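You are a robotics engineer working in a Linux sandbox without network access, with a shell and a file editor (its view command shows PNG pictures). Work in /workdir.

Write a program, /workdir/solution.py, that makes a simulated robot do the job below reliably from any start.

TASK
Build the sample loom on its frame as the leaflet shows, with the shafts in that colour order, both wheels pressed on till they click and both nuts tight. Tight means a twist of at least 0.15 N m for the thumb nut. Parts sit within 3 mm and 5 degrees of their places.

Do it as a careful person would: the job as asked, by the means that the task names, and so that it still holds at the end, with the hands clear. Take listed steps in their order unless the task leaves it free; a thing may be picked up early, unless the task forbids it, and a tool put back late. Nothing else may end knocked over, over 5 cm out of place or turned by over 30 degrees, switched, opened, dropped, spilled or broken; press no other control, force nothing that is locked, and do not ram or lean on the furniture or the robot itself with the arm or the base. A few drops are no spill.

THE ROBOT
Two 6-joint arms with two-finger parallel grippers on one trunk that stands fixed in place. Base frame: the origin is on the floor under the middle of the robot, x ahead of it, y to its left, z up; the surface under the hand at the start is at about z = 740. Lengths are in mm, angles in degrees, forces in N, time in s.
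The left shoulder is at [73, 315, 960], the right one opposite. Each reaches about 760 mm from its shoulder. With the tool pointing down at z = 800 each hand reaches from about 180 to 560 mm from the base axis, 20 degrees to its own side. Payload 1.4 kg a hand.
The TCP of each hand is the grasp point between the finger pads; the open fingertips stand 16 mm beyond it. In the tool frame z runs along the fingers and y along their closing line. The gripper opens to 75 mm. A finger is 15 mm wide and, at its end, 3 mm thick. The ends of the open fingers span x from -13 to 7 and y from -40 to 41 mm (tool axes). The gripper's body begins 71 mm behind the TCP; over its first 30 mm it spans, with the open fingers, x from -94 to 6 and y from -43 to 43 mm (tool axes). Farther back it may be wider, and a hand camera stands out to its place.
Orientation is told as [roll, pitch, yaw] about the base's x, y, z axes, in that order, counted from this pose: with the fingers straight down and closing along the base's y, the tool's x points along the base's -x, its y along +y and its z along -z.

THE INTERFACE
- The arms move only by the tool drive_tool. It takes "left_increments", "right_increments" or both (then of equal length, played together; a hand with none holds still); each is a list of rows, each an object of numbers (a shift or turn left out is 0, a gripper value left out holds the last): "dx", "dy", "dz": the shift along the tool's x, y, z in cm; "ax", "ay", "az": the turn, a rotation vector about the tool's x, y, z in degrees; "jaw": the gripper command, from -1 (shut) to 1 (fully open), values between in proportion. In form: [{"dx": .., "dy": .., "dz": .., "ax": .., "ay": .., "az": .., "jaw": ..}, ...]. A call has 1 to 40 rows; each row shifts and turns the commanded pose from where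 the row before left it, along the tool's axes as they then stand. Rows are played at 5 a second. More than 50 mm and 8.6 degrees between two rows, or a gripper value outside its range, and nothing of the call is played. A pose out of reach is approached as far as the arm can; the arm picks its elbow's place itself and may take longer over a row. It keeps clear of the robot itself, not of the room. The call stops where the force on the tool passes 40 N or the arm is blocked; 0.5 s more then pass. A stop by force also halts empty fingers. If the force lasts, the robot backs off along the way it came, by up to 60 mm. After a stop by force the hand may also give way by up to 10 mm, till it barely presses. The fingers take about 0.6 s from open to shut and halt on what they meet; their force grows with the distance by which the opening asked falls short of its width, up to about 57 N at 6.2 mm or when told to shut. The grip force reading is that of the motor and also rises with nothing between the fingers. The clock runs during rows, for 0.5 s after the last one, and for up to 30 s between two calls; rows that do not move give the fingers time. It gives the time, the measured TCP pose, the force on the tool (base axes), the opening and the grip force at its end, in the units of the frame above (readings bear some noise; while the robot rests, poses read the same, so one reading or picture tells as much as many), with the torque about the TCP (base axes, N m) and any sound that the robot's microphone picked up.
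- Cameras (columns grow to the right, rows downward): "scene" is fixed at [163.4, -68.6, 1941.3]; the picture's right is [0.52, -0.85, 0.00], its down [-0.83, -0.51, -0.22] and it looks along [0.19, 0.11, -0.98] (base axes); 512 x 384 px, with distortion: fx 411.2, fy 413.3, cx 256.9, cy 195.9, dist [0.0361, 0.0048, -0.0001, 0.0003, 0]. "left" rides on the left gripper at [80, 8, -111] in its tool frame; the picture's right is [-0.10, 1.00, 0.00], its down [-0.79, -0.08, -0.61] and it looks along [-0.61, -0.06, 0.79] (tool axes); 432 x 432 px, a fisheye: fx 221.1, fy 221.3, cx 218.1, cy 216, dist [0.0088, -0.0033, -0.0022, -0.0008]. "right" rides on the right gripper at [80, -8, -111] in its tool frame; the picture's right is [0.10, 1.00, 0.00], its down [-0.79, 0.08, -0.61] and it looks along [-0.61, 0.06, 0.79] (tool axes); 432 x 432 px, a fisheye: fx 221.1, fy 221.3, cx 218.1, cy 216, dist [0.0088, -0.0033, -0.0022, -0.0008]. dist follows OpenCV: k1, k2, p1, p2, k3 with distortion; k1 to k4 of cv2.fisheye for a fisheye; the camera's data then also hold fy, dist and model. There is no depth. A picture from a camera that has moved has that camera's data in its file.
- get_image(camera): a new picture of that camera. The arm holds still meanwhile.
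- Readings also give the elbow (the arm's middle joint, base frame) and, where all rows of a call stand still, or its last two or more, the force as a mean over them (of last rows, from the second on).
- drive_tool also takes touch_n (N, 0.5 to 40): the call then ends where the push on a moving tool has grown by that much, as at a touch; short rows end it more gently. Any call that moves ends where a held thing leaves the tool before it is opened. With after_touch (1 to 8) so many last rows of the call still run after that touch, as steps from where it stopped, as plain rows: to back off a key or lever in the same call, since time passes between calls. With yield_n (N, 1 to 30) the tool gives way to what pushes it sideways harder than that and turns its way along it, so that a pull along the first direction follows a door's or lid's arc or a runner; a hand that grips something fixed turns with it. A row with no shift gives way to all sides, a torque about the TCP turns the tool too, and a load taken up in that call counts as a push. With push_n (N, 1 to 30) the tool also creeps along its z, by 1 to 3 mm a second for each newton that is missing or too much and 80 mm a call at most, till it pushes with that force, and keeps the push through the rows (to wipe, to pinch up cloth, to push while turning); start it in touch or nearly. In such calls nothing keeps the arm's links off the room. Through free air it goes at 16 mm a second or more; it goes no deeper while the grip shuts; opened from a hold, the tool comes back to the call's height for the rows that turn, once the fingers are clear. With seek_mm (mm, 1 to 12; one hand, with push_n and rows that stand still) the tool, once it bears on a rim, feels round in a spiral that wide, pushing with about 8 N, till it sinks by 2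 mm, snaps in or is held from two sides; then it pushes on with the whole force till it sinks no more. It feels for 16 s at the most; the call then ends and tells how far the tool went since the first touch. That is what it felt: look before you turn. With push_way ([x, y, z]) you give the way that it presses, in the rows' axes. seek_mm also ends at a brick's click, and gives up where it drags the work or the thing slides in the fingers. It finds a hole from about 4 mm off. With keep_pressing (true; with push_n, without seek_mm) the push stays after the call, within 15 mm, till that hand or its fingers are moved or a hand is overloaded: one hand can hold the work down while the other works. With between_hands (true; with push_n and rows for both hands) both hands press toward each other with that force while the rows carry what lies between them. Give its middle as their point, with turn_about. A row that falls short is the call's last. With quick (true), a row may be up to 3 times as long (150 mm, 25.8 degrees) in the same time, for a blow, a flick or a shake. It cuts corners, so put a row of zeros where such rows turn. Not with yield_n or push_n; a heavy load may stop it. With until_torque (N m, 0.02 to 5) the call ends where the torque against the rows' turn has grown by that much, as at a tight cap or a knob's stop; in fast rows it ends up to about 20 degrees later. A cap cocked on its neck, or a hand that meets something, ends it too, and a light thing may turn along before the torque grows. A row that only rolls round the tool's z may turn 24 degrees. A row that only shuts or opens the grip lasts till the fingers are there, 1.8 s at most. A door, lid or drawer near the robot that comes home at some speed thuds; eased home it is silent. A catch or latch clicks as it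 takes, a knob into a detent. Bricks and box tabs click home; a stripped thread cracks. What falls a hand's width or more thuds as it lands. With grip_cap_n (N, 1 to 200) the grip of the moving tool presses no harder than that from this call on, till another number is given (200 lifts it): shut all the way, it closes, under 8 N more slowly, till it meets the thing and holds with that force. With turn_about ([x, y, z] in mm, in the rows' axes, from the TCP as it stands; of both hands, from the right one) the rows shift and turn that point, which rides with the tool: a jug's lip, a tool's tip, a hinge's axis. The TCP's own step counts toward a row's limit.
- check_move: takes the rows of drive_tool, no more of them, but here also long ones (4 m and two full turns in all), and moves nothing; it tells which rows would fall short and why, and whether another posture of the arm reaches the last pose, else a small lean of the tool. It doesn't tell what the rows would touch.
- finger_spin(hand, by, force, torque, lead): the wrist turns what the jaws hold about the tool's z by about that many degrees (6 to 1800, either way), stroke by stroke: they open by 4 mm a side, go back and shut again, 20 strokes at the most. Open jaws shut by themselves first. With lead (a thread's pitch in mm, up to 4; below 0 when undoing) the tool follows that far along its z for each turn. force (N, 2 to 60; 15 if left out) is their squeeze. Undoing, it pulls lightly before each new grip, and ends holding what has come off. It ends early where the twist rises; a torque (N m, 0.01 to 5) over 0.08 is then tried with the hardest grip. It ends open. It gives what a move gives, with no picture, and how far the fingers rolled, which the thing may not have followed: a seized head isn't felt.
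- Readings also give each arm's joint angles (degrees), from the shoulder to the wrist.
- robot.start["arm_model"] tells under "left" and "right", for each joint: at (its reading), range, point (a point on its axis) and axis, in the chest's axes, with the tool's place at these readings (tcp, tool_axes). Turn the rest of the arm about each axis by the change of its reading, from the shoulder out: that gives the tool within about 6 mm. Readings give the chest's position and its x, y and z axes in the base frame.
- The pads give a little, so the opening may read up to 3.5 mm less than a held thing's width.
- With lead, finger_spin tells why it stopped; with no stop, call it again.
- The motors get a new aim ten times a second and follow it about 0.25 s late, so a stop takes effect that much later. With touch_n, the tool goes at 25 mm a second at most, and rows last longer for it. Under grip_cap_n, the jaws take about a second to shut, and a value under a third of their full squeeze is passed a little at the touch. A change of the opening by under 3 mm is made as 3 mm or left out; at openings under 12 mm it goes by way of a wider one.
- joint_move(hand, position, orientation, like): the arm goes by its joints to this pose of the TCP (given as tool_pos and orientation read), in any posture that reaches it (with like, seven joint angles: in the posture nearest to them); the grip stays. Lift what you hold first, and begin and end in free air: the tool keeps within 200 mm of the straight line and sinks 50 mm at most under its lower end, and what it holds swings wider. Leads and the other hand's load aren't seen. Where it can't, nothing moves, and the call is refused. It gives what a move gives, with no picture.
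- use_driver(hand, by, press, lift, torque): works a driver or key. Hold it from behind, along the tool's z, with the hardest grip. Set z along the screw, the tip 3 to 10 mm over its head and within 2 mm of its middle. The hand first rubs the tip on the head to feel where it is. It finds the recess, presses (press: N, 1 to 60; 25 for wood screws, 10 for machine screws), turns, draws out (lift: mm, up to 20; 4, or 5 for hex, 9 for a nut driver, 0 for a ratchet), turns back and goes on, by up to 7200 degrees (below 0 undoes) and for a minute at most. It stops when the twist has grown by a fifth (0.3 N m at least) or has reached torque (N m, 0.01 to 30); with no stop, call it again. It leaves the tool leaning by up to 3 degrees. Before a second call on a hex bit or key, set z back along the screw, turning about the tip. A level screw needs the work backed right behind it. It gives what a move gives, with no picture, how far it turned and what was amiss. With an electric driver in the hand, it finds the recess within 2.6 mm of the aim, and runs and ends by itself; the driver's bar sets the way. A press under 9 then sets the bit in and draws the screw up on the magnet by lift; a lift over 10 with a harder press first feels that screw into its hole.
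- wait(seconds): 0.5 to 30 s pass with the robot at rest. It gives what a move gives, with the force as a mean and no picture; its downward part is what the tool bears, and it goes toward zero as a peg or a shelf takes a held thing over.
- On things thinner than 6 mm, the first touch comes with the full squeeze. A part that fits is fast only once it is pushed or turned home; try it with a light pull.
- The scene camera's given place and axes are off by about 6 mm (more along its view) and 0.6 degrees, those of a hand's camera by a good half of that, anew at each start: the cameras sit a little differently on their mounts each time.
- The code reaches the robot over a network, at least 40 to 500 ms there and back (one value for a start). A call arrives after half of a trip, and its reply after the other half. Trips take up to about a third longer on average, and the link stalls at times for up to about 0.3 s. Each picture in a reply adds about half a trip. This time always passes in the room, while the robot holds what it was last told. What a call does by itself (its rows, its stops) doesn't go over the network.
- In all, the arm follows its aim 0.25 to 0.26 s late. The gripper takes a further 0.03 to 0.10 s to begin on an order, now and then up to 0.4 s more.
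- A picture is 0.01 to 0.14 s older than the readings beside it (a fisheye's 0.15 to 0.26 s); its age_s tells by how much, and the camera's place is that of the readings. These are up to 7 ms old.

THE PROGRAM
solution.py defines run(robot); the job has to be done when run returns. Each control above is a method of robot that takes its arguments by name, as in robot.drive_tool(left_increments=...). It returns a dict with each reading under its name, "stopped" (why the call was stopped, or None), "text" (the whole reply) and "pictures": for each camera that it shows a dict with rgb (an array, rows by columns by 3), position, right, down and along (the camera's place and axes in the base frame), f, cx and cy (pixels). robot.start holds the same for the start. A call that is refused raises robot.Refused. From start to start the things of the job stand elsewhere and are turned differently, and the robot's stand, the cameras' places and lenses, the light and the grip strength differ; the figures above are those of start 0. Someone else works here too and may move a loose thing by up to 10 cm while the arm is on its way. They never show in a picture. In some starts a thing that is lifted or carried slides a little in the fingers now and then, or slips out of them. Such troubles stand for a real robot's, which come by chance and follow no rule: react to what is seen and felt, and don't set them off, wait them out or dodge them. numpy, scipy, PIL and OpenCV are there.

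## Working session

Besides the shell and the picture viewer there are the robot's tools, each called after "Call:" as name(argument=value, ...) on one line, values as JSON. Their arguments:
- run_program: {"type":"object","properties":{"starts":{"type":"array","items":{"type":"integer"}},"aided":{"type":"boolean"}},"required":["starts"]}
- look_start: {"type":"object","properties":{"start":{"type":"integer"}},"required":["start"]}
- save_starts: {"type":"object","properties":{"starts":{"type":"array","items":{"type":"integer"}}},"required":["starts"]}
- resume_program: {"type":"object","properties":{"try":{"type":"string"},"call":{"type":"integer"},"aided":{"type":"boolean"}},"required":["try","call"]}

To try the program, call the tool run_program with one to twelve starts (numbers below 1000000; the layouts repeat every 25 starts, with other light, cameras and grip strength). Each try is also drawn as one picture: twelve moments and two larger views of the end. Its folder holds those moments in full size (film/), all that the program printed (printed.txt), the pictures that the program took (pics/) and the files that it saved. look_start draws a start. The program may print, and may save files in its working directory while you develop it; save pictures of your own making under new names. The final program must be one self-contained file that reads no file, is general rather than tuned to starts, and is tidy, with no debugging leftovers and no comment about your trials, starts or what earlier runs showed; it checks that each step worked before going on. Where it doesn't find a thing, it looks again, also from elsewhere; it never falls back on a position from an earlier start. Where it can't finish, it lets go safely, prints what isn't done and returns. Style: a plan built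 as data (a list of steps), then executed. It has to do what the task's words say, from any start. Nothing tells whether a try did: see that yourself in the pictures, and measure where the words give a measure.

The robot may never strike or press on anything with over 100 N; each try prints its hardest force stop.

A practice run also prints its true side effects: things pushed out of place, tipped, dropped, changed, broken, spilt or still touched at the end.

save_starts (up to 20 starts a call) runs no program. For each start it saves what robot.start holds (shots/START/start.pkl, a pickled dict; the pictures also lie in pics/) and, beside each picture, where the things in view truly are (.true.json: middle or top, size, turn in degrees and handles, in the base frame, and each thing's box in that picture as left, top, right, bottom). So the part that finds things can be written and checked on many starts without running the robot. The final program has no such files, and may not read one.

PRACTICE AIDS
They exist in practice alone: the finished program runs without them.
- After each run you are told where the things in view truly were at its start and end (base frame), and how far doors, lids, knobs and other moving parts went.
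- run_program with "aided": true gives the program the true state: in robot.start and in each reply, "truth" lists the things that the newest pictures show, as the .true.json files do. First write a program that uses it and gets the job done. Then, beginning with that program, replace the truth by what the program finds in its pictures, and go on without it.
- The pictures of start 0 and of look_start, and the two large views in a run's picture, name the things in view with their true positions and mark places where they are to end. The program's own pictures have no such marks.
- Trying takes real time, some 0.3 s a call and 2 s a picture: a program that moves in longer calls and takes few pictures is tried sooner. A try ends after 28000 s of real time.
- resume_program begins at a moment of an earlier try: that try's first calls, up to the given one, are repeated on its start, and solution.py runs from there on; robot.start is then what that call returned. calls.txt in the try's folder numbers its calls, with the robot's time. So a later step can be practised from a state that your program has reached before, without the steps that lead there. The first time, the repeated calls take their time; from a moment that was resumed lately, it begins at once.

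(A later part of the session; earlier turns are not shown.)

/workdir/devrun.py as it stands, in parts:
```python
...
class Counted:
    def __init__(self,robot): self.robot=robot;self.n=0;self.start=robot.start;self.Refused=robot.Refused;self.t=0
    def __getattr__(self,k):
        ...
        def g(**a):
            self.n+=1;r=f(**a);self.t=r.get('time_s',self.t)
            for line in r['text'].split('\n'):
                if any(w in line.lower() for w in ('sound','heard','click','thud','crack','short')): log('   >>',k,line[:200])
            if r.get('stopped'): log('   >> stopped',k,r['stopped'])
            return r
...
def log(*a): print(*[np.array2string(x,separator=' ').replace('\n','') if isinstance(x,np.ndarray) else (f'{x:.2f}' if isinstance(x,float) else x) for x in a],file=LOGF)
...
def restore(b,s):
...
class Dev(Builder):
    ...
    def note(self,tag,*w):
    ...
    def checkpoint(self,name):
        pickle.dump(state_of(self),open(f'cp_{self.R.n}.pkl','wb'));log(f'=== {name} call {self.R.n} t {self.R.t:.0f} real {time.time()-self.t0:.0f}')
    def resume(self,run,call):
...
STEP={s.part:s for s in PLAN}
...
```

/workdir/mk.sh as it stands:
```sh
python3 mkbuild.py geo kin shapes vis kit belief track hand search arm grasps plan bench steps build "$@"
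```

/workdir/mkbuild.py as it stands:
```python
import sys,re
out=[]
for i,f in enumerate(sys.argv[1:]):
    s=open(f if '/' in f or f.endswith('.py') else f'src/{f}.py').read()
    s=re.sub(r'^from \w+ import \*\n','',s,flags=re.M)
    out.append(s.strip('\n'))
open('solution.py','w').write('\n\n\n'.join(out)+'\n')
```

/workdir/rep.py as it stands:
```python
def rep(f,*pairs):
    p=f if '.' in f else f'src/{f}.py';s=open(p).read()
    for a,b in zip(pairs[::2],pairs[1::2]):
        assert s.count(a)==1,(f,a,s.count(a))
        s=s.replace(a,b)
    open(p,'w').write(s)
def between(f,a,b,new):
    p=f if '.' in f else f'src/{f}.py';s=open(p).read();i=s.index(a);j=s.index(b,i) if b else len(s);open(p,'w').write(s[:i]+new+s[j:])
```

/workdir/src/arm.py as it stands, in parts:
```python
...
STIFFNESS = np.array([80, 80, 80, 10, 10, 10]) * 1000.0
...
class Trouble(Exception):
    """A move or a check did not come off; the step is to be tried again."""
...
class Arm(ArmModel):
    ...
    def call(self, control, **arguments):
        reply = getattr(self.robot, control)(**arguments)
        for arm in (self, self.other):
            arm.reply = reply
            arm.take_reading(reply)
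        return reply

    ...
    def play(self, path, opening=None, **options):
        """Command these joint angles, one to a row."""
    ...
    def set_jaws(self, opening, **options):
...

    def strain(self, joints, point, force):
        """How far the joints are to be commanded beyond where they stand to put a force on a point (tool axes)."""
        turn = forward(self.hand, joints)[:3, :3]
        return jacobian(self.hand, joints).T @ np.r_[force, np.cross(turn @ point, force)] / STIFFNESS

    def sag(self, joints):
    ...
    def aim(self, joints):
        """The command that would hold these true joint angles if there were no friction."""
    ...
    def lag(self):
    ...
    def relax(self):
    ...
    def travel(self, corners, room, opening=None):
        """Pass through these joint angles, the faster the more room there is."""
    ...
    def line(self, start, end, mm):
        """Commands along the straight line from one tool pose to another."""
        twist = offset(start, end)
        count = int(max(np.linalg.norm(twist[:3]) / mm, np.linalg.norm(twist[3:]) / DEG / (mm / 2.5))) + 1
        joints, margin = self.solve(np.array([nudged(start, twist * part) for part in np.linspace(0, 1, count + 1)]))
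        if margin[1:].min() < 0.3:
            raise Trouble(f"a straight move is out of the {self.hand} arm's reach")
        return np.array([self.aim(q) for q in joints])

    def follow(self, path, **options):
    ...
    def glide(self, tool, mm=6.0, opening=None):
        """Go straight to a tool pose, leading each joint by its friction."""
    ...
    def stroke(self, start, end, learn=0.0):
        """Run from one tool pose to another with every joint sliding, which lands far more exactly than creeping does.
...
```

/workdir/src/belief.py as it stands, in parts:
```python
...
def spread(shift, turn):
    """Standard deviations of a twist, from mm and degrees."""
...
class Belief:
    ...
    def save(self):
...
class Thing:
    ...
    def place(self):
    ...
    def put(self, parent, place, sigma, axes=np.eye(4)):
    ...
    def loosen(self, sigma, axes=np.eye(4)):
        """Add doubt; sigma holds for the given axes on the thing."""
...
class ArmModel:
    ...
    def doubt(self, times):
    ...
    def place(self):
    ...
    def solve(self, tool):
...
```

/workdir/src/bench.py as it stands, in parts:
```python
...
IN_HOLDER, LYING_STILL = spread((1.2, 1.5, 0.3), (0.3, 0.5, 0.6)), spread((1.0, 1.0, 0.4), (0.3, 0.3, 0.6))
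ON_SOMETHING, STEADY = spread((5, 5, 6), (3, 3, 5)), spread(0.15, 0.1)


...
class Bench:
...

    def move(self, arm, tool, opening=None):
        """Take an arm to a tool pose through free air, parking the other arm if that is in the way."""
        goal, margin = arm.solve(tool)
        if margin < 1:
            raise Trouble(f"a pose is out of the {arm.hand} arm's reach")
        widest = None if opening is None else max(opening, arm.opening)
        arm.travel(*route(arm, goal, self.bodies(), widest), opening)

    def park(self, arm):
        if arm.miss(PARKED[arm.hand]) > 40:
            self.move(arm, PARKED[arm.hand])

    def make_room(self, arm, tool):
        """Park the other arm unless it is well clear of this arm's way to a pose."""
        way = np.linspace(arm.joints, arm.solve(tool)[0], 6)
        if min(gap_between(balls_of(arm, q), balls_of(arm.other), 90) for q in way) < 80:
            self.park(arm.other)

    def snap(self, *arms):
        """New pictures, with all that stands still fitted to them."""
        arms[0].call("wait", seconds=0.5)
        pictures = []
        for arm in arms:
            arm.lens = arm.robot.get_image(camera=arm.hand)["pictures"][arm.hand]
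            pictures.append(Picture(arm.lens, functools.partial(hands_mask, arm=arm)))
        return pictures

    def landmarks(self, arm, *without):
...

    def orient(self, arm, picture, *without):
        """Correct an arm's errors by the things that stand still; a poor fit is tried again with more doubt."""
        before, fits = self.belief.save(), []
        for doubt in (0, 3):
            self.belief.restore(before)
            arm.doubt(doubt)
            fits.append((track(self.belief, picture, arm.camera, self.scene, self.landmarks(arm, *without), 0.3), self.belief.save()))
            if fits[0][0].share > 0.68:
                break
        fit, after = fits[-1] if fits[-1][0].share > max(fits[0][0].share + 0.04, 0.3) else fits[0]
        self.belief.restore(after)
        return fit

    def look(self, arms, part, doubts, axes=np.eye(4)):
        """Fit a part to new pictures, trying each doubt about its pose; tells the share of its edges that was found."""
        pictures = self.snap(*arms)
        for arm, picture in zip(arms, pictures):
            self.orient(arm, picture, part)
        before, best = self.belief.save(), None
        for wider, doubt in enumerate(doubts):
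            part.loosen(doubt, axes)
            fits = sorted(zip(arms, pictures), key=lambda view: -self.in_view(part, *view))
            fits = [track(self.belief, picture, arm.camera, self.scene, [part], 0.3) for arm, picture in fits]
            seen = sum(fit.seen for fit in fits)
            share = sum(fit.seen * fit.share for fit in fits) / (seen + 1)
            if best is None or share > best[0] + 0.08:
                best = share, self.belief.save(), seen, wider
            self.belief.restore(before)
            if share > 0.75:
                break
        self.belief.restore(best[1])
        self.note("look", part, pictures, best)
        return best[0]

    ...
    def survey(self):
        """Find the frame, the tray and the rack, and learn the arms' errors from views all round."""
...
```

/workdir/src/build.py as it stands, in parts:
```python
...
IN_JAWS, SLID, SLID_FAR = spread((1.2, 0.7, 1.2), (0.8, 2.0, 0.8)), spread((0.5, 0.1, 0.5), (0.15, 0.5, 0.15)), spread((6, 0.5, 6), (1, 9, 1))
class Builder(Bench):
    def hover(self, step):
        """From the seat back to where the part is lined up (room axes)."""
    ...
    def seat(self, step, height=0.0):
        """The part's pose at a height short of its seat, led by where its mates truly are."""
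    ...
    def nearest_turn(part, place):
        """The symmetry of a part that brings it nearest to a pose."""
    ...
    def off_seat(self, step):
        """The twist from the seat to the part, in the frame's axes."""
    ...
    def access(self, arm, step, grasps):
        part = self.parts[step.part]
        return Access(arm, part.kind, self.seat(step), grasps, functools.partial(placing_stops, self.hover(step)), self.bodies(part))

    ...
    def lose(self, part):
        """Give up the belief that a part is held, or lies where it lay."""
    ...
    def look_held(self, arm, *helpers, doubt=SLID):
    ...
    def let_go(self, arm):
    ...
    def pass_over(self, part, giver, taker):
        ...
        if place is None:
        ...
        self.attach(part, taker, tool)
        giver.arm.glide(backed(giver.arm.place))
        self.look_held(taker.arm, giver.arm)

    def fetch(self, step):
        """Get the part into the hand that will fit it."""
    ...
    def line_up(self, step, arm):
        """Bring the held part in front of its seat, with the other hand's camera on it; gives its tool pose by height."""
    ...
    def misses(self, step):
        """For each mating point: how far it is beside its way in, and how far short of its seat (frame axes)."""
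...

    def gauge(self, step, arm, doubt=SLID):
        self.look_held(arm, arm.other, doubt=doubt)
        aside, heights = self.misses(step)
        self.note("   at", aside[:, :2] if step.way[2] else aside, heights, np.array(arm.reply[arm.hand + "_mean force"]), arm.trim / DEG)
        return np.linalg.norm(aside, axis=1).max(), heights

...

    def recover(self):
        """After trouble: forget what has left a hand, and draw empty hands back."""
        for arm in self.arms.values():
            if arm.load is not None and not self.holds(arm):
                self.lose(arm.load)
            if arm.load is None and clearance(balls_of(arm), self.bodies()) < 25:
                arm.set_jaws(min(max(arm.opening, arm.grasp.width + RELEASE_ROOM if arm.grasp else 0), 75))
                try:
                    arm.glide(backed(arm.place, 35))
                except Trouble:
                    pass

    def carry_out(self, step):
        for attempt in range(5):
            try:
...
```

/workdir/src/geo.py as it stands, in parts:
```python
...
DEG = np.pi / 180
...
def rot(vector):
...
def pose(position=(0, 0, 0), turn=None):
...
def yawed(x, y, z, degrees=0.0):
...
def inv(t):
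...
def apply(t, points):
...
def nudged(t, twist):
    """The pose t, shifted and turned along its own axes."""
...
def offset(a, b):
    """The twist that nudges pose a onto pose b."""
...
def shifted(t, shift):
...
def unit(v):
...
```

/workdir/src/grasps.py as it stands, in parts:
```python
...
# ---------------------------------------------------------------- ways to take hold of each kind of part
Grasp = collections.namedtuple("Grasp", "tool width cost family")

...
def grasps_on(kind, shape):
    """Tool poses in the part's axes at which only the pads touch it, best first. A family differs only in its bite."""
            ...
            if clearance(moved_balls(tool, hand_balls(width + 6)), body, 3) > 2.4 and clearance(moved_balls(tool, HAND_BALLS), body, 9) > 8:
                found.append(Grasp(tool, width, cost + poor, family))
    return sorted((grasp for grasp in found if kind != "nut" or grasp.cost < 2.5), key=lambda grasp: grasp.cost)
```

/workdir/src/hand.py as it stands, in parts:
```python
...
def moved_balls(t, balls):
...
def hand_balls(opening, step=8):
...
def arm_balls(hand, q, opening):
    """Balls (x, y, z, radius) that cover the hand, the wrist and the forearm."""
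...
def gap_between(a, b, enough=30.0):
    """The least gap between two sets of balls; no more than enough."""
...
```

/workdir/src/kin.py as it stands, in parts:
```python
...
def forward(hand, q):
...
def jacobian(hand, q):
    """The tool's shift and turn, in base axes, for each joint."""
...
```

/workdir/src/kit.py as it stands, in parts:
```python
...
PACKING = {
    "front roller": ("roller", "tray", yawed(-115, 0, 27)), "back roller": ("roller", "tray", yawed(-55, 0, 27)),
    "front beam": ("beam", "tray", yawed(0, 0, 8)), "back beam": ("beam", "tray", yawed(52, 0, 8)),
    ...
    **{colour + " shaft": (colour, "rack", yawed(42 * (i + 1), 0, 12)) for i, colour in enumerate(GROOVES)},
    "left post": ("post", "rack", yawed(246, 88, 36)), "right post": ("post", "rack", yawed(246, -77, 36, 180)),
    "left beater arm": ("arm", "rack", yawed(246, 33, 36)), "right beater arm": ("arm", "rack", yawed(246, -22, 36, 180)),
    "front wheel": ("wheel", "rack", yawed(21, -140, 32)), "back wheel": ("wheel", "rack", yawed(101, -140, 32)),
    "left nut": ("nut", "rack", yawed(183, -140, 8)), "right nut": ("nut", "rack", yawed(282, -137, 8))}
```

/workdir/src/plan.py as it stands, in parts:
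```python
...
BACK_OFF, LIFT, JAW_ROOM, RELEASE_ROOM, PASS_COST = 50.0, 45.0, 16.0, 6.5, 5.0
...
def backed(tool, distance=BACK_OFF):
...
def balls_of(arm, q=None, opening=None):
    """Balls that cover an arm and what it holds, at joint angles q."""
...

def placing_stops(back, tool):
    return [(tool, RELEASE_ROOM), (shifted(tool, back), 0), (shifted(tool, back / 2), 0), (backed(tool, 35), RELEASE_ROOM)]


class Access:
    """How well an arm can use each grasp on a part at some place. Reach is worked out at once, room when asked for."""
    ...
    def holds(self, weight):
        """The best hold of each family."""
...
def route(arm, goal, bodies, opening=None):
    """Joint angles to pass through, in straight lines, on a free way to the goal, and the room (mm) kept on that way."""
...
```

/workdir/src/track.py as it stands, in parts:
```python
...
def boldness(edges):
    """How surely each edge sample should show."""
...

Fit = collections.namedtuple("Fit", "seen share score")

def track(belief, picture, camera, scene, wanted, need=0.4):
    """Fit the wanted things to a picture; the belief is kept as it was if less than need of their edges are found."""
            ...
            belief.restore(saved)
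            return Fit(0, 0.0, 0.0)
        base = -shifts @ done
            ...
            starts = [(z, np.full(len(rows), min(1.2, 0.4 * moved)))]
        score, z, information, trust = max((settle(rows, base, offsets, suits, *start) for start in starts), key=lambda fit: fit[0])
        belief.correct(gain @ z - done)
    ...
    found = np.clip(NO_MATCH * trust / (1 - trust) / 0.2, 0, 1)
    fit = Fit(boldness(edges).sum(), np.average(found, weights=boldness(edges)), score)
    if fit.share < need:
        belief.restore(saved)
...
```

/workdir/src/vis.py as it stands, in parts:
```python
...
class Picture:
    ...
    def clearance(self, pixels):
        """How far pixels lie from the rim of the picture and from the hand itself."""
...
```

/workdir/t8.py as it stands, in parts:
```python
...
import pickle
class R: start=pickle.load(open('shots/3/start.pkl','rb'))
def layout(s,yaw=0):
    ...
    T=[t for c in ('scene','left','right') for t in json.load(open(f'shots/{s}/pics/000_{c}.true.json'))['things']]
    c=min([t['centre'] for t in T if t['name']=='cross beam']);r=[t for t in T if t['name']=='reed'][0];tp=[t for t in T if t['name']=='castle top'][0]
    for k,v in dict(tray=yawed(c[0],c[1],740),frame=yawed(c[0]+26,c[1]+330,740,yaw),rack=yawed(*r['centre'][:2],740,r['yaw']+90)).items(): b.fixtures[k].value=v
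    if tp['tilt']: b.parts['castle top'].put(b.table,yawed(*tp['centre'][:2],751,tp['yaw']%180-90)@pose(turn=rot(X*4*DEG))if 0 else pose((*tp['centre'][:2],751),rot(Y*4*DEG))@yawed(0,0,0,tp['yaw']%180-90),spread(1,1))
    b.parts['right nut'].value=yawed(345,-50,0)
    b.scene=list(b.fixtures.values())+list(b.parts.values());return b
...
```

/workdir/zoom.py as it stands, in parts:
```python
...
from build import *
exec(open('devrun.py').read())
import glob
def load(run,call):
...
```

```bash
cd /workdir && cat > /tmp/e.py <<'EOF'
from rep import *
# per-thing shares
rep('track','Fit = collections.namedtuple("Fit", "seen share score")','Fit = collections.namedtuple("Fit", "seen share each")',
 'return Fit(0, 0.0, 0.0)','return Fit(0, 0.0, {})',
 '''        score, z, information, trust = max(''','''        _, z, information, trust = max(''',
 '''    fit = Fit(boldness(edges).sum(), np.average(found, weights=boldness(edges)), score)
''','''    seen, hits = (np.bincount(edges["body"], boldness(edges) * weight, len(scene)) for weight in (1, found))
    fit = Fit(seen.sum(), hits.sum() / seen.sum(), {thing: Fit(n, k / n, {}) for thing, n, k in zip(scene, seen, hits) if n > 0})
''')
rep('arm','''    def strain(self, joints, point, force):
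        """How far the joints are to be commanded beyond where they stand to put a force on a point (tool axes)."""
        turn = forward(self.hand, joints)[:3, :3]
        return jacobian(self.hand, joints).T @ np.r_[force, np.cross(turn @ point, force)] / STIFFNESS
''','''    def strain(self, joints, point, force, torque=0.0):
        """How far the joints are to be commanded beyond where they stand to put a force and a torque (N mm) on a point (tool axes)."""
        turn = forward(self.hand, joints)[:3, :3]
        return jacobian(self.hand, joints).T @ np.r_[force, np.cross(turn @ point, force) + torque] / STIFFNESS

    def softness(self, point, way):
        """How far (mm) a point (tool axes) gives way to each newton along a direction."""
        return self.strain(self.joints, point, way) ** 2 @ STIFFNESS
''',
'''        reply = getattr(self.robot, control)(**arguments)
''','''        try:
            reply = getattr(self.robot, control)(**arguments)
        except self.robot.Refused as refusal:
            raise Trouble(f"the robot refused: {refusal}") from refusal
''',
'''        joints, margin = self.solve(np.array([nudged(start, twist * part) for part in np.linspace(0, 1, count + 1)]))
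        if margin[1:].min() < 0.3:
            raise Trouble(f"a straight move is out of the {self.hand} arm's reach")
        return np.array([self.aim(q) for q in joints])
''','''        return np.array([self.aim(q) for q in self.reach([nudged(start, twist * part) for part in np.linspace(0, 1, count + 1)])])

    def reach(self, tools):
        joints, margin = self.solve(np.array(tools))
        if margin[-1] < 0.3 or margin.min() < -1.5:
            raise Trouble(f"a move is out of the {self.hand} arm's reach")
        return joints
''')
between('bench','    def move(self, arm','    def park(','''    def move(self, arm, tool, opening=None):
        """Take an arm to a tool pose through free air, setting its jaws on the way if there is room for that, else on arrival."""
        goal, bodies = arm.reach([tool])[0], self.bodies()
        early = opening is None or min(clearance(balls_of(arm, None, w), bodies) for w in np.linspace(arm.opening, opening, 5)[1:]) > 6
        arm.travel(*route(arm, goal, bodies, opening if early else None), opening if early else None)
        if not early:
            arm.set_jaws(opening)

    def withdraw(self, arm):
        """Draw an empty hand out, backward or upward, till nothing is between or close beside its fingers."""
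        bodies, options = self.bodies(), []
        least = min(clearance(balls_of(arm), bodies), 2.5) - 1.0
        for share in (0, 0.35, 0.65, 1):
            way = unit(share * Z - (1 - share) * arm.place[:3, 2])
            for distance in range(0, 121, 8):
                tool = shifted(arm.place, way * distance)
                q, margin = arm.solve(tool)
                balls = balls_of(arm, q)
                if distance and (margin < 1 or clearance(balls, bodies) < least or gap_between(balls, balls_of(arm.other)) < 8):
                    break
                room = min(clearance(balls, bodies, 14), clearance(balls_of(arm, q, 0), bodies, 14))
                options.append((distance + 20 * share * (distance > 0) - 12 * room, distance, tool))
        _, distance, tool = min(options, key=lambda option: option[0])
        if distance:
            arm.glide(tool)

''')
between('bench','    def orient(','    def look(','''    def orient(self, arm, picture, *without):
        """Correct an arm's errors by the things that stand still; a poor fit is tried again with more doubt."""
        before, best = self.belief.save(), None
        for arm_doubt, frame_doubt in ((0, 0), (3, 0), (1, 1)):
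            self.belief.restore(before)
            arm.doubt(arm_doubt)
            self.frame.loosen(PUSHED * frame_doubt)
            fit = track(self.belief, picture, arm.camera, self.scene, self.landmarks(arm, *without), 0.3)
            frame = fit.each.get(self.frame, Fit(0, 0.0, {}))
            share = min(fit.share, frame.share + 0.08) if frame.seen > 40 else fit.share
            if best is None or share > max(best[0] + 0.05, 0.3):
                best = share, fit, self.belief.save()
            if best[0] > 0.66 or fit.seen < 20 or (arm_doubt and frame.seen <= 40):
                break
        self.belief.restore(best[2])
        return best[1]

''')
rep('bench','ON_SOMETHING, STEADY = spread((5, 5, 6), (3, 3, 5)), spread(0.15, 0.1)','ON_SOMETHING, STEADY = spread((5, 5, 6), (3, 3, 5)), spread(0.15, 0.1)\nPUSHED = spread((6, 6, 0), (0, 0, 2))')
between('build','    def gauge(','    def recover(','''    def height(self, step):
        return self.misses(step)[1].max()

    def gauge(self, step, arm, doubt=SLID):
        self.look_held(arm, arm.other, doubt=doubt)
        aside, heights = self.misses(step)
        self.note("   at", aside[:, :2] if step.way[2] else aside, heights, arm.trim / DEG)
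        return np.linalg.norm(aside, axis=1).max(), heights

    def enter(self, step, arm, tool_at, scatter):
        """Rehearse the stroke just short of the way in, then carry it through, shifted by the scatter."""
        mouth, arm.trim = step.depth, np.zeros(6)
        for learn in (0.7, 0.5, 0.4):
            arm.stroke(tool_at(mouth + 29), tool_at(mouth + 7), learn)
            aside, heights = self.gauge(step, arm, STEADY)
            if aside < 1.8 and np.ptp(heights) < 3:
                break
        through = {"roller": 18, "nut": 4}.get(arm.load.kind, 9)
        arm.stroke(nudged(tool_at(mouth + 25), scatter), nudged(tool_at(mouth - through), scatter))
        self.note("entered", *self.misses(step))

    def contact(self, step, arm):
        """Where the held part meets its mates (tool axes), how far apart they are from there, and its way home (room axes)."""
        points = apply(arm.load.value @ self.nearest_turn(arm.load, self.seat(step)), [point for point, _ in step.mates])
        return points.mean(0), np.linalg.norm(points[0] - points.mean(0)), self.frame.place[:3, :3] @ step.way

    def work_in(self, step, arm, tool_at, force, size):
        """Press the part along its way with a force while rocking it about, so that it finds its way in."""
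        point, span, way = self.contact(step, arm)
        tool, ahead = tool_at(self.misses(step)[1].mean()), self.frame.place[:3, 0]
        sizes = size * np.r_[0, np.linspace(0.3, 1, 20), 0.5, 0, 0]
        sides = [r * rot(way * 0.8 * k) @ ahead for k, r in enumerate(sizes)]
        spins = [r * np.sin(0.5 * k) * way * (span > 20) for k, r in enumerate(sizes)]
        about = pose(apply(tool, point))
        joints = arm.reach([about @ pose(2 * side, rot(1.5 * spin / max(span, 60))) @ inv(about) @ tool for side, spin in zip(sides, spins)])
        arm.follow([arm.aim(q) + arm.strain(q, point, force * (way + 0.5 * side), 0.4 * force * span * spin)
                    for q, side, spin in zip(joints, sides, spins)])
        self.frame.loosen(PUSHED / 12)
        self.note("worked", force, *self.misses(step))

    def send_home(self, step, arm, tool_at):
        """Lower a part that is at its way in, working it on where it sticks; tells whether it got to its seat."""
        point, _, way = self.contact(step, arm)
        stride, stalls, seen = np.clip(7 * arm.softness(point, way), 14, 50), 0, False
        for _ in range(24):
            before = self.height(step)
            entered = before < step.depth - 7
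            if entered and not stalls:
                arm.glide(tool_at(before - stride if before > stride + 8 else -3 if before < stride else 8), 3.0)
                self.note("glided", *self.misses(step))
            else:
                self.work_in(step, arm, tool_at, 2.0 + stalls, 0.4 if entered else 0.8 + 0.2 * stalls)
            stalls = 0 if self.height(step) < before - 2.5 else stalls + 1
            if self.height(step) < 2.0 or stalls == 3:
                self.gauge(step, arm)
                if self.height(step) < 2.0 or stalls == 3:
                    break
        return self.height(step) < 4.0

    def insert(self, step, arm):
        tool_at, rng = self.line_up(step, arm), np.random.default_rng(int(arm.reply["time_s"]))
        finish = {"press": self.press_on, "screw": self.screw_on}.get(step.finish, self.send_home)
        for attempt in range(3):
            self.enter(step, arm, tool_at, rng.normal(size=6) * spread(0.6, 0.2) * attempt)
            if finish(step, arm, tool_at):
                return
            arm.relax()
            arm.glide(tool_at(step.depth + 12), 4.0)
        raise Trouble("it would not go in")

    def release(self, step, arm):
        part = arm.load
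        arm.relax()
        part.put(self.frame, inv(self.frame.place) @ part.place, LYING_STILL)
        self.let_go(arm)
        self.withdraw(arm)
        self.look([arm, arm.other], part, [STEADY, spread(3, 2)])
        self.note("released", self.off_seat(step) / spread(1, 1))

    def fit(self, step):
        arm = self.fetch(step)
        self.insert(step, arm)
        self.release(step, arm)

''')
between('build','    def recover(','    def carry_out(','''    def recover(self):
        """After trouble: forget what has left a hand, and draw empty hands back."""
        for arm in self.arms.values():
            if arm.load is not None and not self.holds(arm):
                self.lose(arm.load)
            if arm.load is None and clearance(balls_of(arm, None, 0), self.bodies()) < 14:
                arm.set_jaws(min(max(arm.opening, arm.grasp.width + RELEASE_ROOM if arm.grasp else 0), 75))
                self.withdraw(arm)

''')
rep('build','        giver.arm.glide(backed(giver.arm.place))\n','        giver.arm.glide(backed(giver.arm.place, max(BACK_OFF, giver.grasp.depth + 20)))\n')
rep('grasps','"tool width cost family"','"tool width cost family depth"',
'''                found.append(Grasp(tool, width, cost + poor, family))
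''','''                depth = next(d for d in range(5, 300, 5) if clearance(moved_balls(tool @ pose(-Z * d), hand_balls(0)), body, 1) > 0)
                found.append(Grasp(tool, width, cost + poor + max(depth - 30, 0) / 25, family, depth))
''','if kind != "nut" or grasp.cost < 2.5)','if grasp.depth <= 65 and (kind != "nut" or grasp.cost < 2.5))')
rep('plan','(backed(tool, 35), RELEASE_ROOM)]','(backed(tool, 35), RELEASE_ROOM)]')
rep('devrun.py','''            self.n+=1;r=f(**a);''','''            self.n+=1;t0=time.time();r=f(**a);T=self.T.setdefault(k,[0,0,0]);T[0]+=1;T[1]+=time.time()-t0;T[2]+=r.get('time_s',self.t)-self.t;''',
'self.Refused=robot.Refused;self.t=0','self.Refused=robot.Refused;self.t=0;self.T={}',
"real {time.time()-self.t0:.0f}')","real {time.time()-self.t0:.0f} cpu {time.process_time():.0f}',*[f'{k[:3]} {v[0]}/{v[1]:.0f}/{v[2]:.0f}' for k,v in self.R.T.items()])")
EOF
PYTHONPATH=. python3 /tmp/e.py
cat > d7.py <<'EOF'
def wrench(arm):
    tau=(arm.command-arm.q)*STIFFNESS
    return np.linalg.solve(jacobian(arm.hand,arm.joints).T,tau)
class Exp(Dev):
    def press_on(self,step,arm,tool_at):
        log('keys',list(arm.reply))
        for k in range(3):
            self.work_in(step,arm,tool_at,2.0+k,0.8)
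            if self.height(step)<9: break
        self.gauge(step,arm);f0=self.frame.place
        point,_,way=self.contact(step,arm);log('softness',float(arm.softness(point,way)))
        for force in (4,6,8,10,13,16,20,25,30):
            h=self.height(step);q=arm.reach([tool_at(h)])[0]
            arm.follow([arm.aim(q)+arm.strain(q,point,way*force)]*4)
            log('push',force,*self.misses(step),wrench(arm)[:3],np.array(arm.reply[arm.hand+'_mean force']))
            click='click' in arm.reply['text']
            if click or force in(8,16) or self.height(step)<h-2:
                self.frame.loosen(PUSHED/2);self.gauge(step,arm);log('frame moved',offset(f0,self.frame.place)/spread(1,1))
            if click or np.linalg.norm(offset(f0,self.frame.place)[:3])>12: break
        return True
    def sweep(self,arm,axis,grasps,opening):
        best=(0,);bodies=self.bodies(self.nut)
        for g in grasps:
            A=np.arange(360,0,-10);q,m=arm.solve(np.array([axis@yawed(0,0,0,a)@g for a in A]))
            ok=[mm>4 and clearance(arm_balls(arm.hand,qq,opening),bodies,4)>2.5 for qq,mm in zip(q,m)]
            run=0
            for k in range(72):
                run=run+1 if ok[k%36] else 0
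                if run>best[0]: best=(run,g,A[k%36]+10*(run-1),A[k%36])
        return best[1:]
    def turn(self,arm,axis,g,a0,a1,push,step_deg=7,**o):
        J=arm.reach([axis@yawed(0,0,0,a)@g for a in np.linspace(a0,a1,int(abs(a1-a0)/step_deg)+2)])
        head=np.tanh(np.gradient(J,axis=0)/(0.1*DEG));point=inv(g)[:3,3]
        arm.follow([arm.aim(q)+arm.lag()*h+arm.strain(q,point,-axis[:3,2]*push) for q,h in zip(J,head)],**o)
    def screw_on(self,step,arm,tool_at):
        nut=self.nut=arm.load
        self.work_in(step,arm,tool_at,2.0,0.8);self.gauge(step,arm)
        self.work_in(step,arm,tool_at,3.0,1.0);self.gauge(step,arm)
        self.checkpoint('nut on stud')
        return self.screw(step,arm)
    def screw(self,step,arm):
        nut=self.nut=self.parts[step.part]
        def axis(): return self.seat(step,max(self.height(step),0))
        g=inv(nut.value);ax=axis();ax=ax@inv(self.nearest_turn(nut,ax))
        a=0
        while a>-150 and arm.solve(ax@yawed(0,0,0,a-10)@g)[1]>4 and clearance(arm_balls(arm.hand,arm.solve(ax@yawed(0,0,0,a-10)@g)[0],40),self.bodies(nut),4)>2.5: a-=10
        self.turn(arm,ax,g,0,a,2.0,5);log('first stroke',a,*self.misses(step),wrench(arm));self.gauge(step,arm)
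        total=-a
        G=[x for x in grasps_on('nut',nut.shape) if x.tool[2,2]<-0.6 and x.cost<1.0]
        g,a0,a1=self.sweep(arm,axis(),[x.tool for x in G],42);log('sweep',g[:3,3],g[:3,2],a0,a1)
        arm.relax();nut.put(self.frame,inv(self.frame.place)@nut.place,LYING_STILL);self.let_go(arm);self.withdraw(arm)
        self.look([arm,arm.other],nut,[STEADY,spread(3,2)]);log('let go',*self.misses(step))
        self.move(arm,shifted(axis()@yawed(0,0,0,a0)@g,Z*30),42)
        self.look([arm],nut,[STEADY]);arm.glide(axis()@yawed(0,0,0,a0)@g)
        cap=12;tight=0
        for k in range(30):
            ax=axis();arm.set_jaws(0,grip_cap_n=cap);w=arm.opening;gf=arm.reply[arm.hand+'_gripper_force'];p0=inv(ax@yawed(0,0,0,a0)@g)@arm.place
            self.turn(arm,ax,g,a0,a1,1.5);total+=a0-a1
            W=wrench(arm);d=offset(ax@yawed(0,0,0,a1),arm.place@inv(g))/spread(1,1)
            log('stroke',k,total,'w',w,gf,'start',p0[:3,3],'lag',d,'F',W[:3],'T',float(W[5]),np.array(arm.reply[arm.hand+'_torque'])*1000)
            if W[5]<-220:
                tight+=1;cap=(12,20,30,45,200,200)[min(tight,5)]
            arm.play([arm.q]*2);arm.set_jaws(42)
            if k%2 or tight:
                self.look([arm,arm.other],nut,[spread((0.3,0.3,1.5),0.3)]);log('   nut',*self.misses(step))
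            if tight>4 or 'crack' in arm.reply['text']: break
            self.turn(arm,ax,g,a1,a0,0,8)
        self.withdraw(arm);self.checkpoint('screwed');raise Done()
class Done(Exception): pass
def run(robot):
    b=Exp(robot);s=int(os.getcwd().split('start')[-1])
    names={50:['left post','right post','castle top','left nut'],104:['left post','right post','castle top','left nut'],
           100:['front roller','front wheel'],112:['back roller','back wheel'],111:['front roller','front wheel'],
           105:['left post','right post','blue shaft','green shaft']}[s]
    try:
        b.find_strays=lambda:b.scene.extend(p for p in b.parts.values() if p not in b.scene and p is not b.parts['right nut'] and (s!=105 or p.kind!='top'))
        b.survey();b.checkpoint('survey')
        for n in names: b.carry_out(STEP[n]);b.checkpoint(n)
    except Done: pass
    except Exception:
        log(traceback.format_exc())
EOF
cat > /tmp/e.py <<'EOF'
from rep import *
rep('plan','''def placing_stops(back, tool):
    return [''','''def placing_stops(back, turn, tool):
    """The same for fitting a part from a way back, and turning it there."""
    return [(turn @ tool, RELEASE_ROOM)] * (turn is not None) + [''')
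rep('plan','[(turn @ tool, RELEASE_ROOM)] * (turn is not None) + [','[(t @ tool, RELEASE_ROOM) for t in turn] + [')
rep('build','''        return Access(arm, part.kind, self.seat(step), grasps, functools.partial(placing_stops, self.hover(step)), self.bodies(part))''',
'''        seat = self.seat(step)
        turns = [seat @ yawed(0, 0, 0, a) @ inv(seat) for a in (-35, -70) if step.finish == "screw"]
        return Access(arm, part.kind, seat, grasps, functools.partial(placing_stops, self.hover(step), turns), self.bodies(part))''')
EOF
PYTHONPATH=. python3 /tmp/e.py; sh mk.sh devrun.py d7.py; sed -i 's/^class R: start=/class R: Refused=KeyError;start=/' t8.py; time python3 t8.py "[(0,0),(4,0),(12,0),(11,0),(5,0)]" post wheel "left nut" top | cut -c1-220
```

```text
start 0 [432.   0.]
   front wheel r c=8.1 p=[ -0. -12.  10.] z=[ 0.   0.5 -0.9] | 15
   back wheel r c=4.1 p=[-0. -8.  6.] z=[ 0.   0.6 -0.8] | 4
   left post l c=1.9 p=[ -2.   0. 128.] z=[ 0.5  0.  -0.9] | 2
   right post l c=3.9 p=[  5.   0. 131.] z=[-0.8  0.  -0.6] | 0
   castle top r c=3.8 p=[  -5. -108.    7.] z=[ 0.8  0.  -0.6] | 2
   left nut l c=3.8 p=[-5.  9. 18.] z=[ 0.3 -0.6 -0.8] | 1
start 4 [ 382. -100.]
   front wheel r c=7.9 p=[  3. -12.  10.] z=[-0.2  0.5 -0.8] | 14
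   back wheel r c=4.1 p=[-0. -8.  6.] z=[ 0.   0.6 -0.8] | 3
   left post l c=1.8 p=[ -2.   0. 128.] z=[ 0.5  0.  -0.9] | 2
   right post r c=9.6 p=[-24.   0. 133.] z=[-0.9  0.  -0.5] | 1
   castle top r c=3.8 p=[  -5. -108.    7.] z=[ 0.8  0.  -0.6] | 2
   left nut l c=3.8 p=[-3. 10. 18.] z=[ 0.2 -0.6 -0.8] | 1
start 12 [ 432. -200.]
   front wheel r c=9.7 p=[  3. -12.  10.] z=[-0.2  0.5 -0.8] | 13
   back wheel r c=6.9 p=[-0. -8.  6.] z=[ 0.   0.6 -0.8] | 2
   left post l c=4.6 p=[ -1.   0. 128.] z=[ 0.6  0.  -0.8] | 2
   right post r c=3.4 p=[  5.   0. 131.] z=[-0.8  0.  -0.6] | 0
   castle top r c=4.1 p=[  -5. -108.    7.] z=[ 0.8  0.  -0.6] | 2
   left nut r c=4.3 p=[-8.  4. 19.] z=[ 0.4 -0.3 -0.9] | 1
start 11 [ 482. -150.]
   front wheel r c=8.2 p=[  3. -12.  10.] z=[-0.2  0.5 -0.8] | 11
   back wheel r c=4.7 p=[-0. -8.  6.] z=[ 0.   0.6 -0.8] | 2
   left post l c=3.6 p=[ -5.   0. 132.] z=[ 0.6  0.  -0.8] | 2
   right post l c=1.2 p=[  5.   0. 131.] z=[-0.8  0.  -0.6] | r c=1.6 p=[-37.   0.  85.] z=[0.9 0.  0.5] | l c=0.5 p=[ -3.   0. 140.] z=[ 0.5  0.  -0.9] | r c=2.4 p=[ 40.   0. 130.] z=[-0.9  0.  -0.5] | 1
   castle top r c=4.2 p=[  -5. -108.    7.] z=[ 0.8  0.  -0.6] | 2
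   left nut l c=5.0 p=[-3. 11. 17.] z=[ 0.2 -0.7 -0.6] | 1
start 5 [ 432. -100.]
   front wheel r c=7.9 p=[  3. -12.  10.] z=[-0.2  0.5 -0.8] | 14
   back wheel r c=4.1 p=[-0. -8.  6.] z=[ 0.   0.6 -0.8] | 2
   left post l c=2.0 p=[ -2.   0. 128.] z=[ 0.5  0.  -0.9] | 2
   right post l c=0.8 p=[  5.   0. 133.] z=[-0.5  0.  -0.9] | r c=1.4 p=[-40.   0. 138.] z=[ 0.8  0.  -0.6] | l c=3.9 p=[  5.   0. 128.] z=[-1.   0.  -0.2] | 1
   castle top r c=9.4 p=[45. 74. 11.] z=[-0.  -0.8 -0.6] | 4
   left nut l c=3.8 p=[-5.  9. 18.] z=[ 0.3 -0.6 -0.8] | 1
real	1m52.289s
user	1m52.328s
sys	0m0.088s
```

Call:
run_program(starts=[50,104,100,112,111,105])

```text
start 50: the program ran to its end; ended at 286 s after 156 calls; force stops 0; side effects: none; picture: runs/023_start50/film.png
truly, at the start (base frame, mm): heddle shaft middle [336.0, 327.0, 846.0], turned -90.0 degrees; heddle shaft middle [378.0, 327.0, 846.0], turned -90.0 degrees; heddle shaft middle [420.0, 327.0, 846.0], turned -90.0 degrees; heddle shaft middle [462.0, 327.0, 846.0], turned -90.0 degrees; reed middle [294.0, 327.0, 798.0], turned -90.0 degrees; castle post middle [540.0, 415.0, 848.0], turned -90.0 degrees; beater arm middle [540.0, 360.0, 818.0], turned -90.0 degrees; castle post middle [540.0, 250.0, 848.0], turned 90.0 degrees; beater arm middle [540.0, 305.0, 818.0], turned 90.0 degrees; apron roller middle [291.0, -337.0, 767.0], turned 180.0 degrees; cross beam middle [406.0, -330.0, 757.0], turned -90.0 degrees; apron roller middle [351.0, -337.0, 767.0], turned 180.0 degrees; cross beam middle [458.0, -330.0, 757.0], turned -90.0 degrees; beater cap middle [511.0, -330.0, 765.0], turned -90.0 degrees; castle top middle [584.0, -330.0, 764.0], turned -90.0 degrees; ratchet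 wheel middle [315.0, 187.0, 772.0], turned 0.0 degrees
truly, at the end (base frame, mm): heddle shaft middle [336.0, 327.0, 846.0], turned -90.0 degrees; heddle shaft middle [378.0, 327.0, 846.0], turned -90.0 degrees; heddle shaft middle [420.0, 327.0, 846.0], turned -90.0 degrees; heddle shaft middle [462.0, 327.0, 846.0], turned -90.0 degrees; reed middle [294.0, 327.0, 798.0], turned -90.0 degrees; castle post middle [450.0, 113.0, 888.0], turned -90.0 degrees; beater arm middle [540.0, 360.0, 818.0], turned -90.0 degrees; castle post middle [450.0, -113.0, 887.0], turned 90.0 degrees; beater arm middle [540.0, 305.0, 818.0], turned 90.0 degrees; apron roller middle [291.0, -336.0, 767.0], turned 180.0 degrees; cross beam middle [406.0, -330.0, 757.0], turned -90.0 degrees; apron roller middle [351.0, -336.0, 767.0], turned 180.0 degrees; cross beam middle [458.0, -330.0, 757.0], turned -90.0 degrees; beater cap middle [511.0, -330.0, 765.0], turned -90.0 degrees; castle top middle [449.0, -1.0, 966.0], turned -90.0 degrees; ratchet wheel middle [315.0, 187.0, 772.0], turned 0.0 degrees

start 104: the program ran to its end; ended at 371 s after 165 calls; force stops 0; side effects: none; picture: runs/023_start104/film.png
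truly, at the start (base frame, mm): heddle shaft middle [266.0, 227.0, 846.0], turned -91.0 degrees; heddle shaft middle [308.0, 226.0, 846.0], turned -91.0 degrees; heddle shaft middle [350.0, 225.0, 846.0], turned -91.0 degrees; heddle shaft middle [392.0, 223.0, 846.0], turned -91.0 degrees; reed middle [224.0, 228.0, 798.0], turned -91.0 degrees; castle post middle [472.0, 310.0, 848.0], turned -91.0 degrees; beater arm middle [471.0, 255.0, 818.0], turned -91.0 degrees; castle post middle [468.0, 145.0, 848.0], turned 89.0 degrees; beater arm middle [470.0, 200.0, 818.0], turned 89.0 degrees; apron roller middle [241.0, -437.0, 767.0], turned 180.0 degrees; cross beam middle [356.0, -430.0, 757.0], turned -90.0 degrees; apron roller middle [301.0, -437.0, 767.0], turned 180.0 degrees; cross beam middle [408.0, -430.0, 757.0], turned -90.0 degrees; beater cap middle [461.0, -430.0, 765.0], turned -90.0 degrees; castle top middle [534.0, -430.0, 764.0], turned -90.0 degrees; ratchet wheel middle [242.0, 87.0, 772.0], turned -1.0 degrees
truly, at the end (base frame, mm): heddle shaft middle [266.0, 227.0, 846.0], turned -91.0 degrees; heddle shaft middle [308.0, 226.0, 846.0], turned -91.0 degrees; heddle shaft middle [350.0, 225.0, 846.0], turned -91.0 degrees; heddle shaft middle [392.0, 223.0, 846.0], turned -91.0 degrees; reed middle [224.0, 228.0, 798.0], turned -91.0 degrees; castle post middle [400.0, 13.0, 887.0], turned -90.0 degrees; beater arm middle [471.0, 255.0, 818.0], turned -91.0 degrees; castle post middle [400.0, -213.0, 887.0], turned 90.0 degrees; beater arm middle [470.0, 200.0, 818.0], turned 89.0 degrees; apron roller middle [241.0, -436.0, 767.0], turned 180.0 degrees; cross beam middle [356.0, -430.0, 757.0], turned -90.0 degrees; apron roller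 middle [301.0, -436.0, 767.0], turned 180.0 degrees; cross beam middle [408.0, -430.0, 757.0], turned -90.0 degrees; beater cap middle [461.0, -430.0, 765.0], turned -90.0 degrees; castle top middle [401.0, -99.0, 966.0], turned -90.0 degrees; ratchet wheel middle [242.0, 87.0, 772.0], turned -1.0 degrees

start 100: the program ran to its end; ended at 309 s after 139 calls; force stops 0; side effects: sl wheel is still touched; picture: runs/023_start100/film.png
truly, at the start (base frame, mm): heddle shaft middle [336.0, 327.0, 846.0], turned -90.0 degrees; heddle shaft middle [378.0, 327.0, 846.0], turned -90.0 degrees; heddle shaft middle [420.0, 327.0, 846.0], turned -90.0 degrees; heddle shaft middle [462.0, 327.0, 846.0], turned -90.0 degrees; reed middle [294.0, 327.0, 798.0], turned -90.0 degrees; castle post middle [540.0, 415.0, 848.0], turned -90.0 degrees; beater arm middle [540.0, 360.0, 818.0], turned -90.0 degrees; castle post middle [540.0, 250.0, 848.0], turned 90.0 degrees; beater arm middle [540.0, 305.0, 818.0], turned 90.0 degrees; apron roller middle [291.0, -336.0, 767.0], turned -180.0 degrees; cross beam middle [406.0, -330.0, 757.0], turned -90.0 degrees; apron roller middle [351.0, -336.0, 767.0], turned -180.0 degrees; cross beam middle [458.0, -330.0, 757.0], turned -90.0 degrees; beater cap middle [511.0, -330.0, 765.0], turned -90.0 degrees; castle top middle [584.0, -330.0, 764.0], turned -90.0 degrees; ratchet wheel middle [315.0, 187.0, 772.0], turned 0.0 degrees
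truly, at the end (base frame, mm): heddle shaft middle [336.0, 327.0, 846.0], turned -90.0 degrees; heddle shaft middle [378.0, 327.0, 846.0], turned -90.0 degrees; heddle shaft middle [420.0, 327.0, 846.0], turned -90.0 degrees; heddle shaft middle [462.0, 327.0, 846.0], turned -90.0 degrees; reed middle [294.0, 327.0, 798.0], turned -90.0 degrees; castle post middle [540.0, 415.0, 848.0], turned -90.0 degrees; beater arm middle [540.0, 360.0, 818.0], turned -90.0 degrees; castle post middle [540.0, 250.0, 848.0], turned 90.0 degrees; beater arm middle [540.0, 305.0, 818.0], turned 90.0 degrees; apron roller middle [320.0, -10.0, 798.0], turned 0.0 degrees; cross beam middle [406.0, -330.0, 757.0], turned -90.0 degrees; apron roller middle [351.0, -336.0, 767.0], turned -180.0 degrees; cross beam middle [458.0, -330.0, 757.0], turned -90.0 degrees; beater cap middle [511.0, -330.0, 765.0], turned -90.0 degrees; castle top middle [584.0, -330.0, 764.0], turned -90.0 degrees; ratchet wheel middle [462.0, -48.0, 1128.0], turned 114.0 degrees

start 112: the program ran to its end; ended at 287 s after 144 calls; force stops 0; side effects: none; picture: runs/023_start112/film.png
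truly, at the start (base frame, mm): heddle shaft middle [325.0, 130.0, 846.0], turned -88.0 degrees; heddle shaft middle [367.0, 131.0, 846.0], turned -88.0 degrees; heddle shaft middle [409.0, 133.0, 846.0], turned -88.0 degrees; heddle shaft middle [451.0, 134.0, 846.0], turned -88.0 degrees; reed middle [283.0, 128.0, 798.0], turned -88.0 degrees; castle post middle [526.0, 225.0, 848.0], turned -88.0 degrees; beater arm middle [528.0, 170.0, 818.0], turned -88.0 degrees; castle post middle [532.0, 60.0, 848.0], turned 92.0 degrees; beater arm middle [530.0, 115.0, 818.0], turned 92.0 degrees; apron roller middle [291.0, -537.0, 767.0], turned 180.0 degrees; cross beam middle [406.0, -530.0, 757.0], turned -90.0 degrees; apron roller middle [351.0, -537.0, 767.0], turned 180.0 degrees; cross beam middle [458.0, -530.0, 757.0], turned -90.0 degrees; beater cap middle [511.0, -530.0, 765.0], turned -90.0 degrees; castle top middle [584.0, -530.0, 764.0], turned -90.0 degrees; ratchet wheel middle [310.0, -11.0, 772.0], turned 2.0 degrees
truly, at the end (base frame, mm): heddle shaft middle [325.0, 130.0, 846.0], turned -88.0 degrees; heddle shaft middle [367.0, 131.0, 846.0], turned -88.0 degrees; heddle shaft middle [409.0, 133.0, 846.0], turned -88.0 degrees; heddle shaft middle [451.0, 134.0, 846.0], turned -88.0 degrees; reed middle [283.0, 128.0, 798.0], turned -88.0 degrees; castle post middle [526.0, 225.0, 848.0], turned -88.0 degrees; beater arm middle [528.0, 170.0, 818.0], turned -88.0 degrees; castle post middle [532.0, 60.0, 848.0], turned 92.0 degrees; beater arm middle [530.0, 115.0, 818.0], turned 92.0 degrees; apron roller middle [291.0, -536.0, 767.0], turned 180.0 degrees; cross beam middle [406.0, -530.0, 757.0], turned -90.0 degrees; apron roller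 middle [540.0, -208.0, 798.0], turned 0.0 degrees; cross beam middle [458.0, -530.0, 757.0], turned -90.0 degrees; beater cap middle [511.0, -530.0, 765.0], turned -90.0 degrees; castle top middle [584.0, -530.0, 764.0], turned -90.0 degrees; ratchet wheel middle [310.0, -11.0, 772.0], turned 2.0 degrees

start 111: the program ran to its end; ended at 391 s after 167 calls; force stops 0; side effects: sl wheel is still touched; picture: runs/023_start111/film.png
truly, at the start (base frame, mm): heddle shaft middle [384.0, 174.0, 846.0], turned -91.0 degrees; heddle shaft middle [426.0, 174.0, 846.0], turned -91.0 degrees; heddle shaft middle [468.0, 173.0, 846.0], turned -91.0 degrees; heddle shaft middle [510.0, 173.0, 846.0], turned -91.0 degrees; reed middle [342.0, 174.0, 798.0], turned -91.0 degrees; castle post middle [589.0, 260.0, 848.0], turned -91.0 degrees; beater arm middle [588.0, 205.0, 818.0], turned -91.0 degrees; castle post middle [587.0, 95.0, 848.0], turned 89.0 degrees; apron roller middle [341.0, -486.0, 767.0], turned -180.0 degrees; cross beam middle [456.0, -480.0, 757.0], turned -90.0 degrees; apron roller middle [401.0, -486.0, 767.0], turned -180.0 degrees; cross beam middle [508.0, -480.0, 757.0], turned -90.0 degrees; beater cap middle [561.0, -480.0, 765.0], turned -90.0 degrees; castle top middle [634.0, -480.0, 764.0], turned -90.0 degrees; ratchet wheel middle [362.0, 34.0, 772.0], turned -1.0 degrees; ratchet wheel middle [442.0, 33.0, 772.0], turned -1.0 degrees
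truly, at the end (base frame, mm): heddle shaft middle [375.0, 143.0, 846.0], turned -90.0 degrees; heddle shaft middle [404.0, 118.0, 851.0], turned -90.0 degrees; heddle shaft middle [464.0, 136.0, 846.0], turned -90.0 degrees; heddle shaft middle [501.0, 140.0, 846.0], turned -90.0 degrees; reed middle [333.0, 139.0, 798.0], turned -90.0 degrees; castle post middle [578.0, 228.0, 848.0], turned -90.0 degrees; beater arm middle [578.0, 173.0, 818.0], turned -90.0 degrees; castle post middle [579.0, 64.0, 848.0], turned 90.0 degrees; beater arm middle [578.0, 119.0, 818.0], turned 90.0 degrees; apron roller middle [370.0, -161.0, 798.0], turned -180.0 degrees; cross beam middle [456.0, -480.0, 757.0], turned -90.0 degrees; apron roller middle [401.0, -486.0, 767.0], turned -180.0 degrees; cross beam middle [508.0, -480.0, 757.0], turned -90.0 degrees; beater cap middle [561.0, -480.0, 765.0], turned -90.0 degrees; castle top middle [634.0, -480.0, 764.0], turned -90.0 degrees; ratchet wheel middle [386.0, 75.0, 1102.0], turned 68.0 degrees

start 105: the program ran to its end; ended at 584 s after 325 calls; force stops 0; side effects: none; picture: runs/023_start105/film.png
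truly, at the start (base frame, mm): heddle shaft middle [325.0, 225.0, 846.0], turned -89.0 degrees; heddle shaft middle [367.0, 226.0, 846.0], turned -89.0 degrees; heddle shaft middle [409.0, 227.0, 846.0], turned -89.0 degrees; heddle shaft middle [451.0, 228.0, 846.0], turned -89.0 degrees; reed middle [283.0, 224.0, 798.0], turned -89.0 degrees; castle post middle [527.0, 317.0, 848.0], turned -89.0 degrees; beater arm middle [528.0, 262.0, 818.0], turned -89.0 degrees; castle post middle [530.0, 152.0, 848.0], turned 91.0 degrees; beater arm middle [529.0, 207.0, 818.0], turned 91.0 degrees; apron roller middle [291.0, -437.0, 767.0], turned 180.0 degrees; cross beam middle [406.0, -430.0, 757.0], turned -90.0 degrees; apron roller middle [351.0, -437.0, 767.0], turned 180.0 degrees; cross beam middle [458.0, -430.0, 757.0], turned -90.0 degrees; beater cap middle [511.0, -430.0, 765.0], turned -90.0 degrees; castle top middle [669.0, -429.0, 756.0], turned 177.0 degrees; ratchet wheel middle [307.0, 85.0, 772.0], turned 1.0 degrees
truly, at the end (base frame, mm): heddle shaft middle [325.0, 225.0, 846.0], turned -89.0 degrees; heddle shaft middle [367.0, 226.0, 846.0], turned -89.0 degrees; heddle shaft middle [459.0, -100.0, 909.0], turned -90.0 degrees; heddle shaft middle [477.0, -99.0, 909.0], turned -90.0 degrees; reed middle [283.0, 224.0, 798.0], turned -89.0 degrees; castle post middle [450.0, 13.0, 887.0], turned -90.0 degrees; beater arm middle [528.0, 262.0, 818.0], turned -89.0 degrees; castle post middle [450.0, -213.0, 887.0], turned 90.0 degrees; beater arm middle [529.0, 207.0, 818.0], turned 91.0 degrees; apron roller middle [291.0, -437.0, 767.0], turned 180.0 degrees; cross beam middle [406.0, -430.0, 757.0], turned -90.0 degrees; apron roller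 middle [351.0, -437.0, 767.0], turned 180.0 degrees; cross beam middle [458.0, -430.0, 757.0], turned -90.0 degrees; beater cap middle [511.0, -430.0, 765.0], turned -90.0 degrees; castle top middle [669.0, -429.0, 756.0], turned 177.0 degrees; ratchet wheel middle [307.0, 85.0, 772.0], turned 1.0 degrees
```

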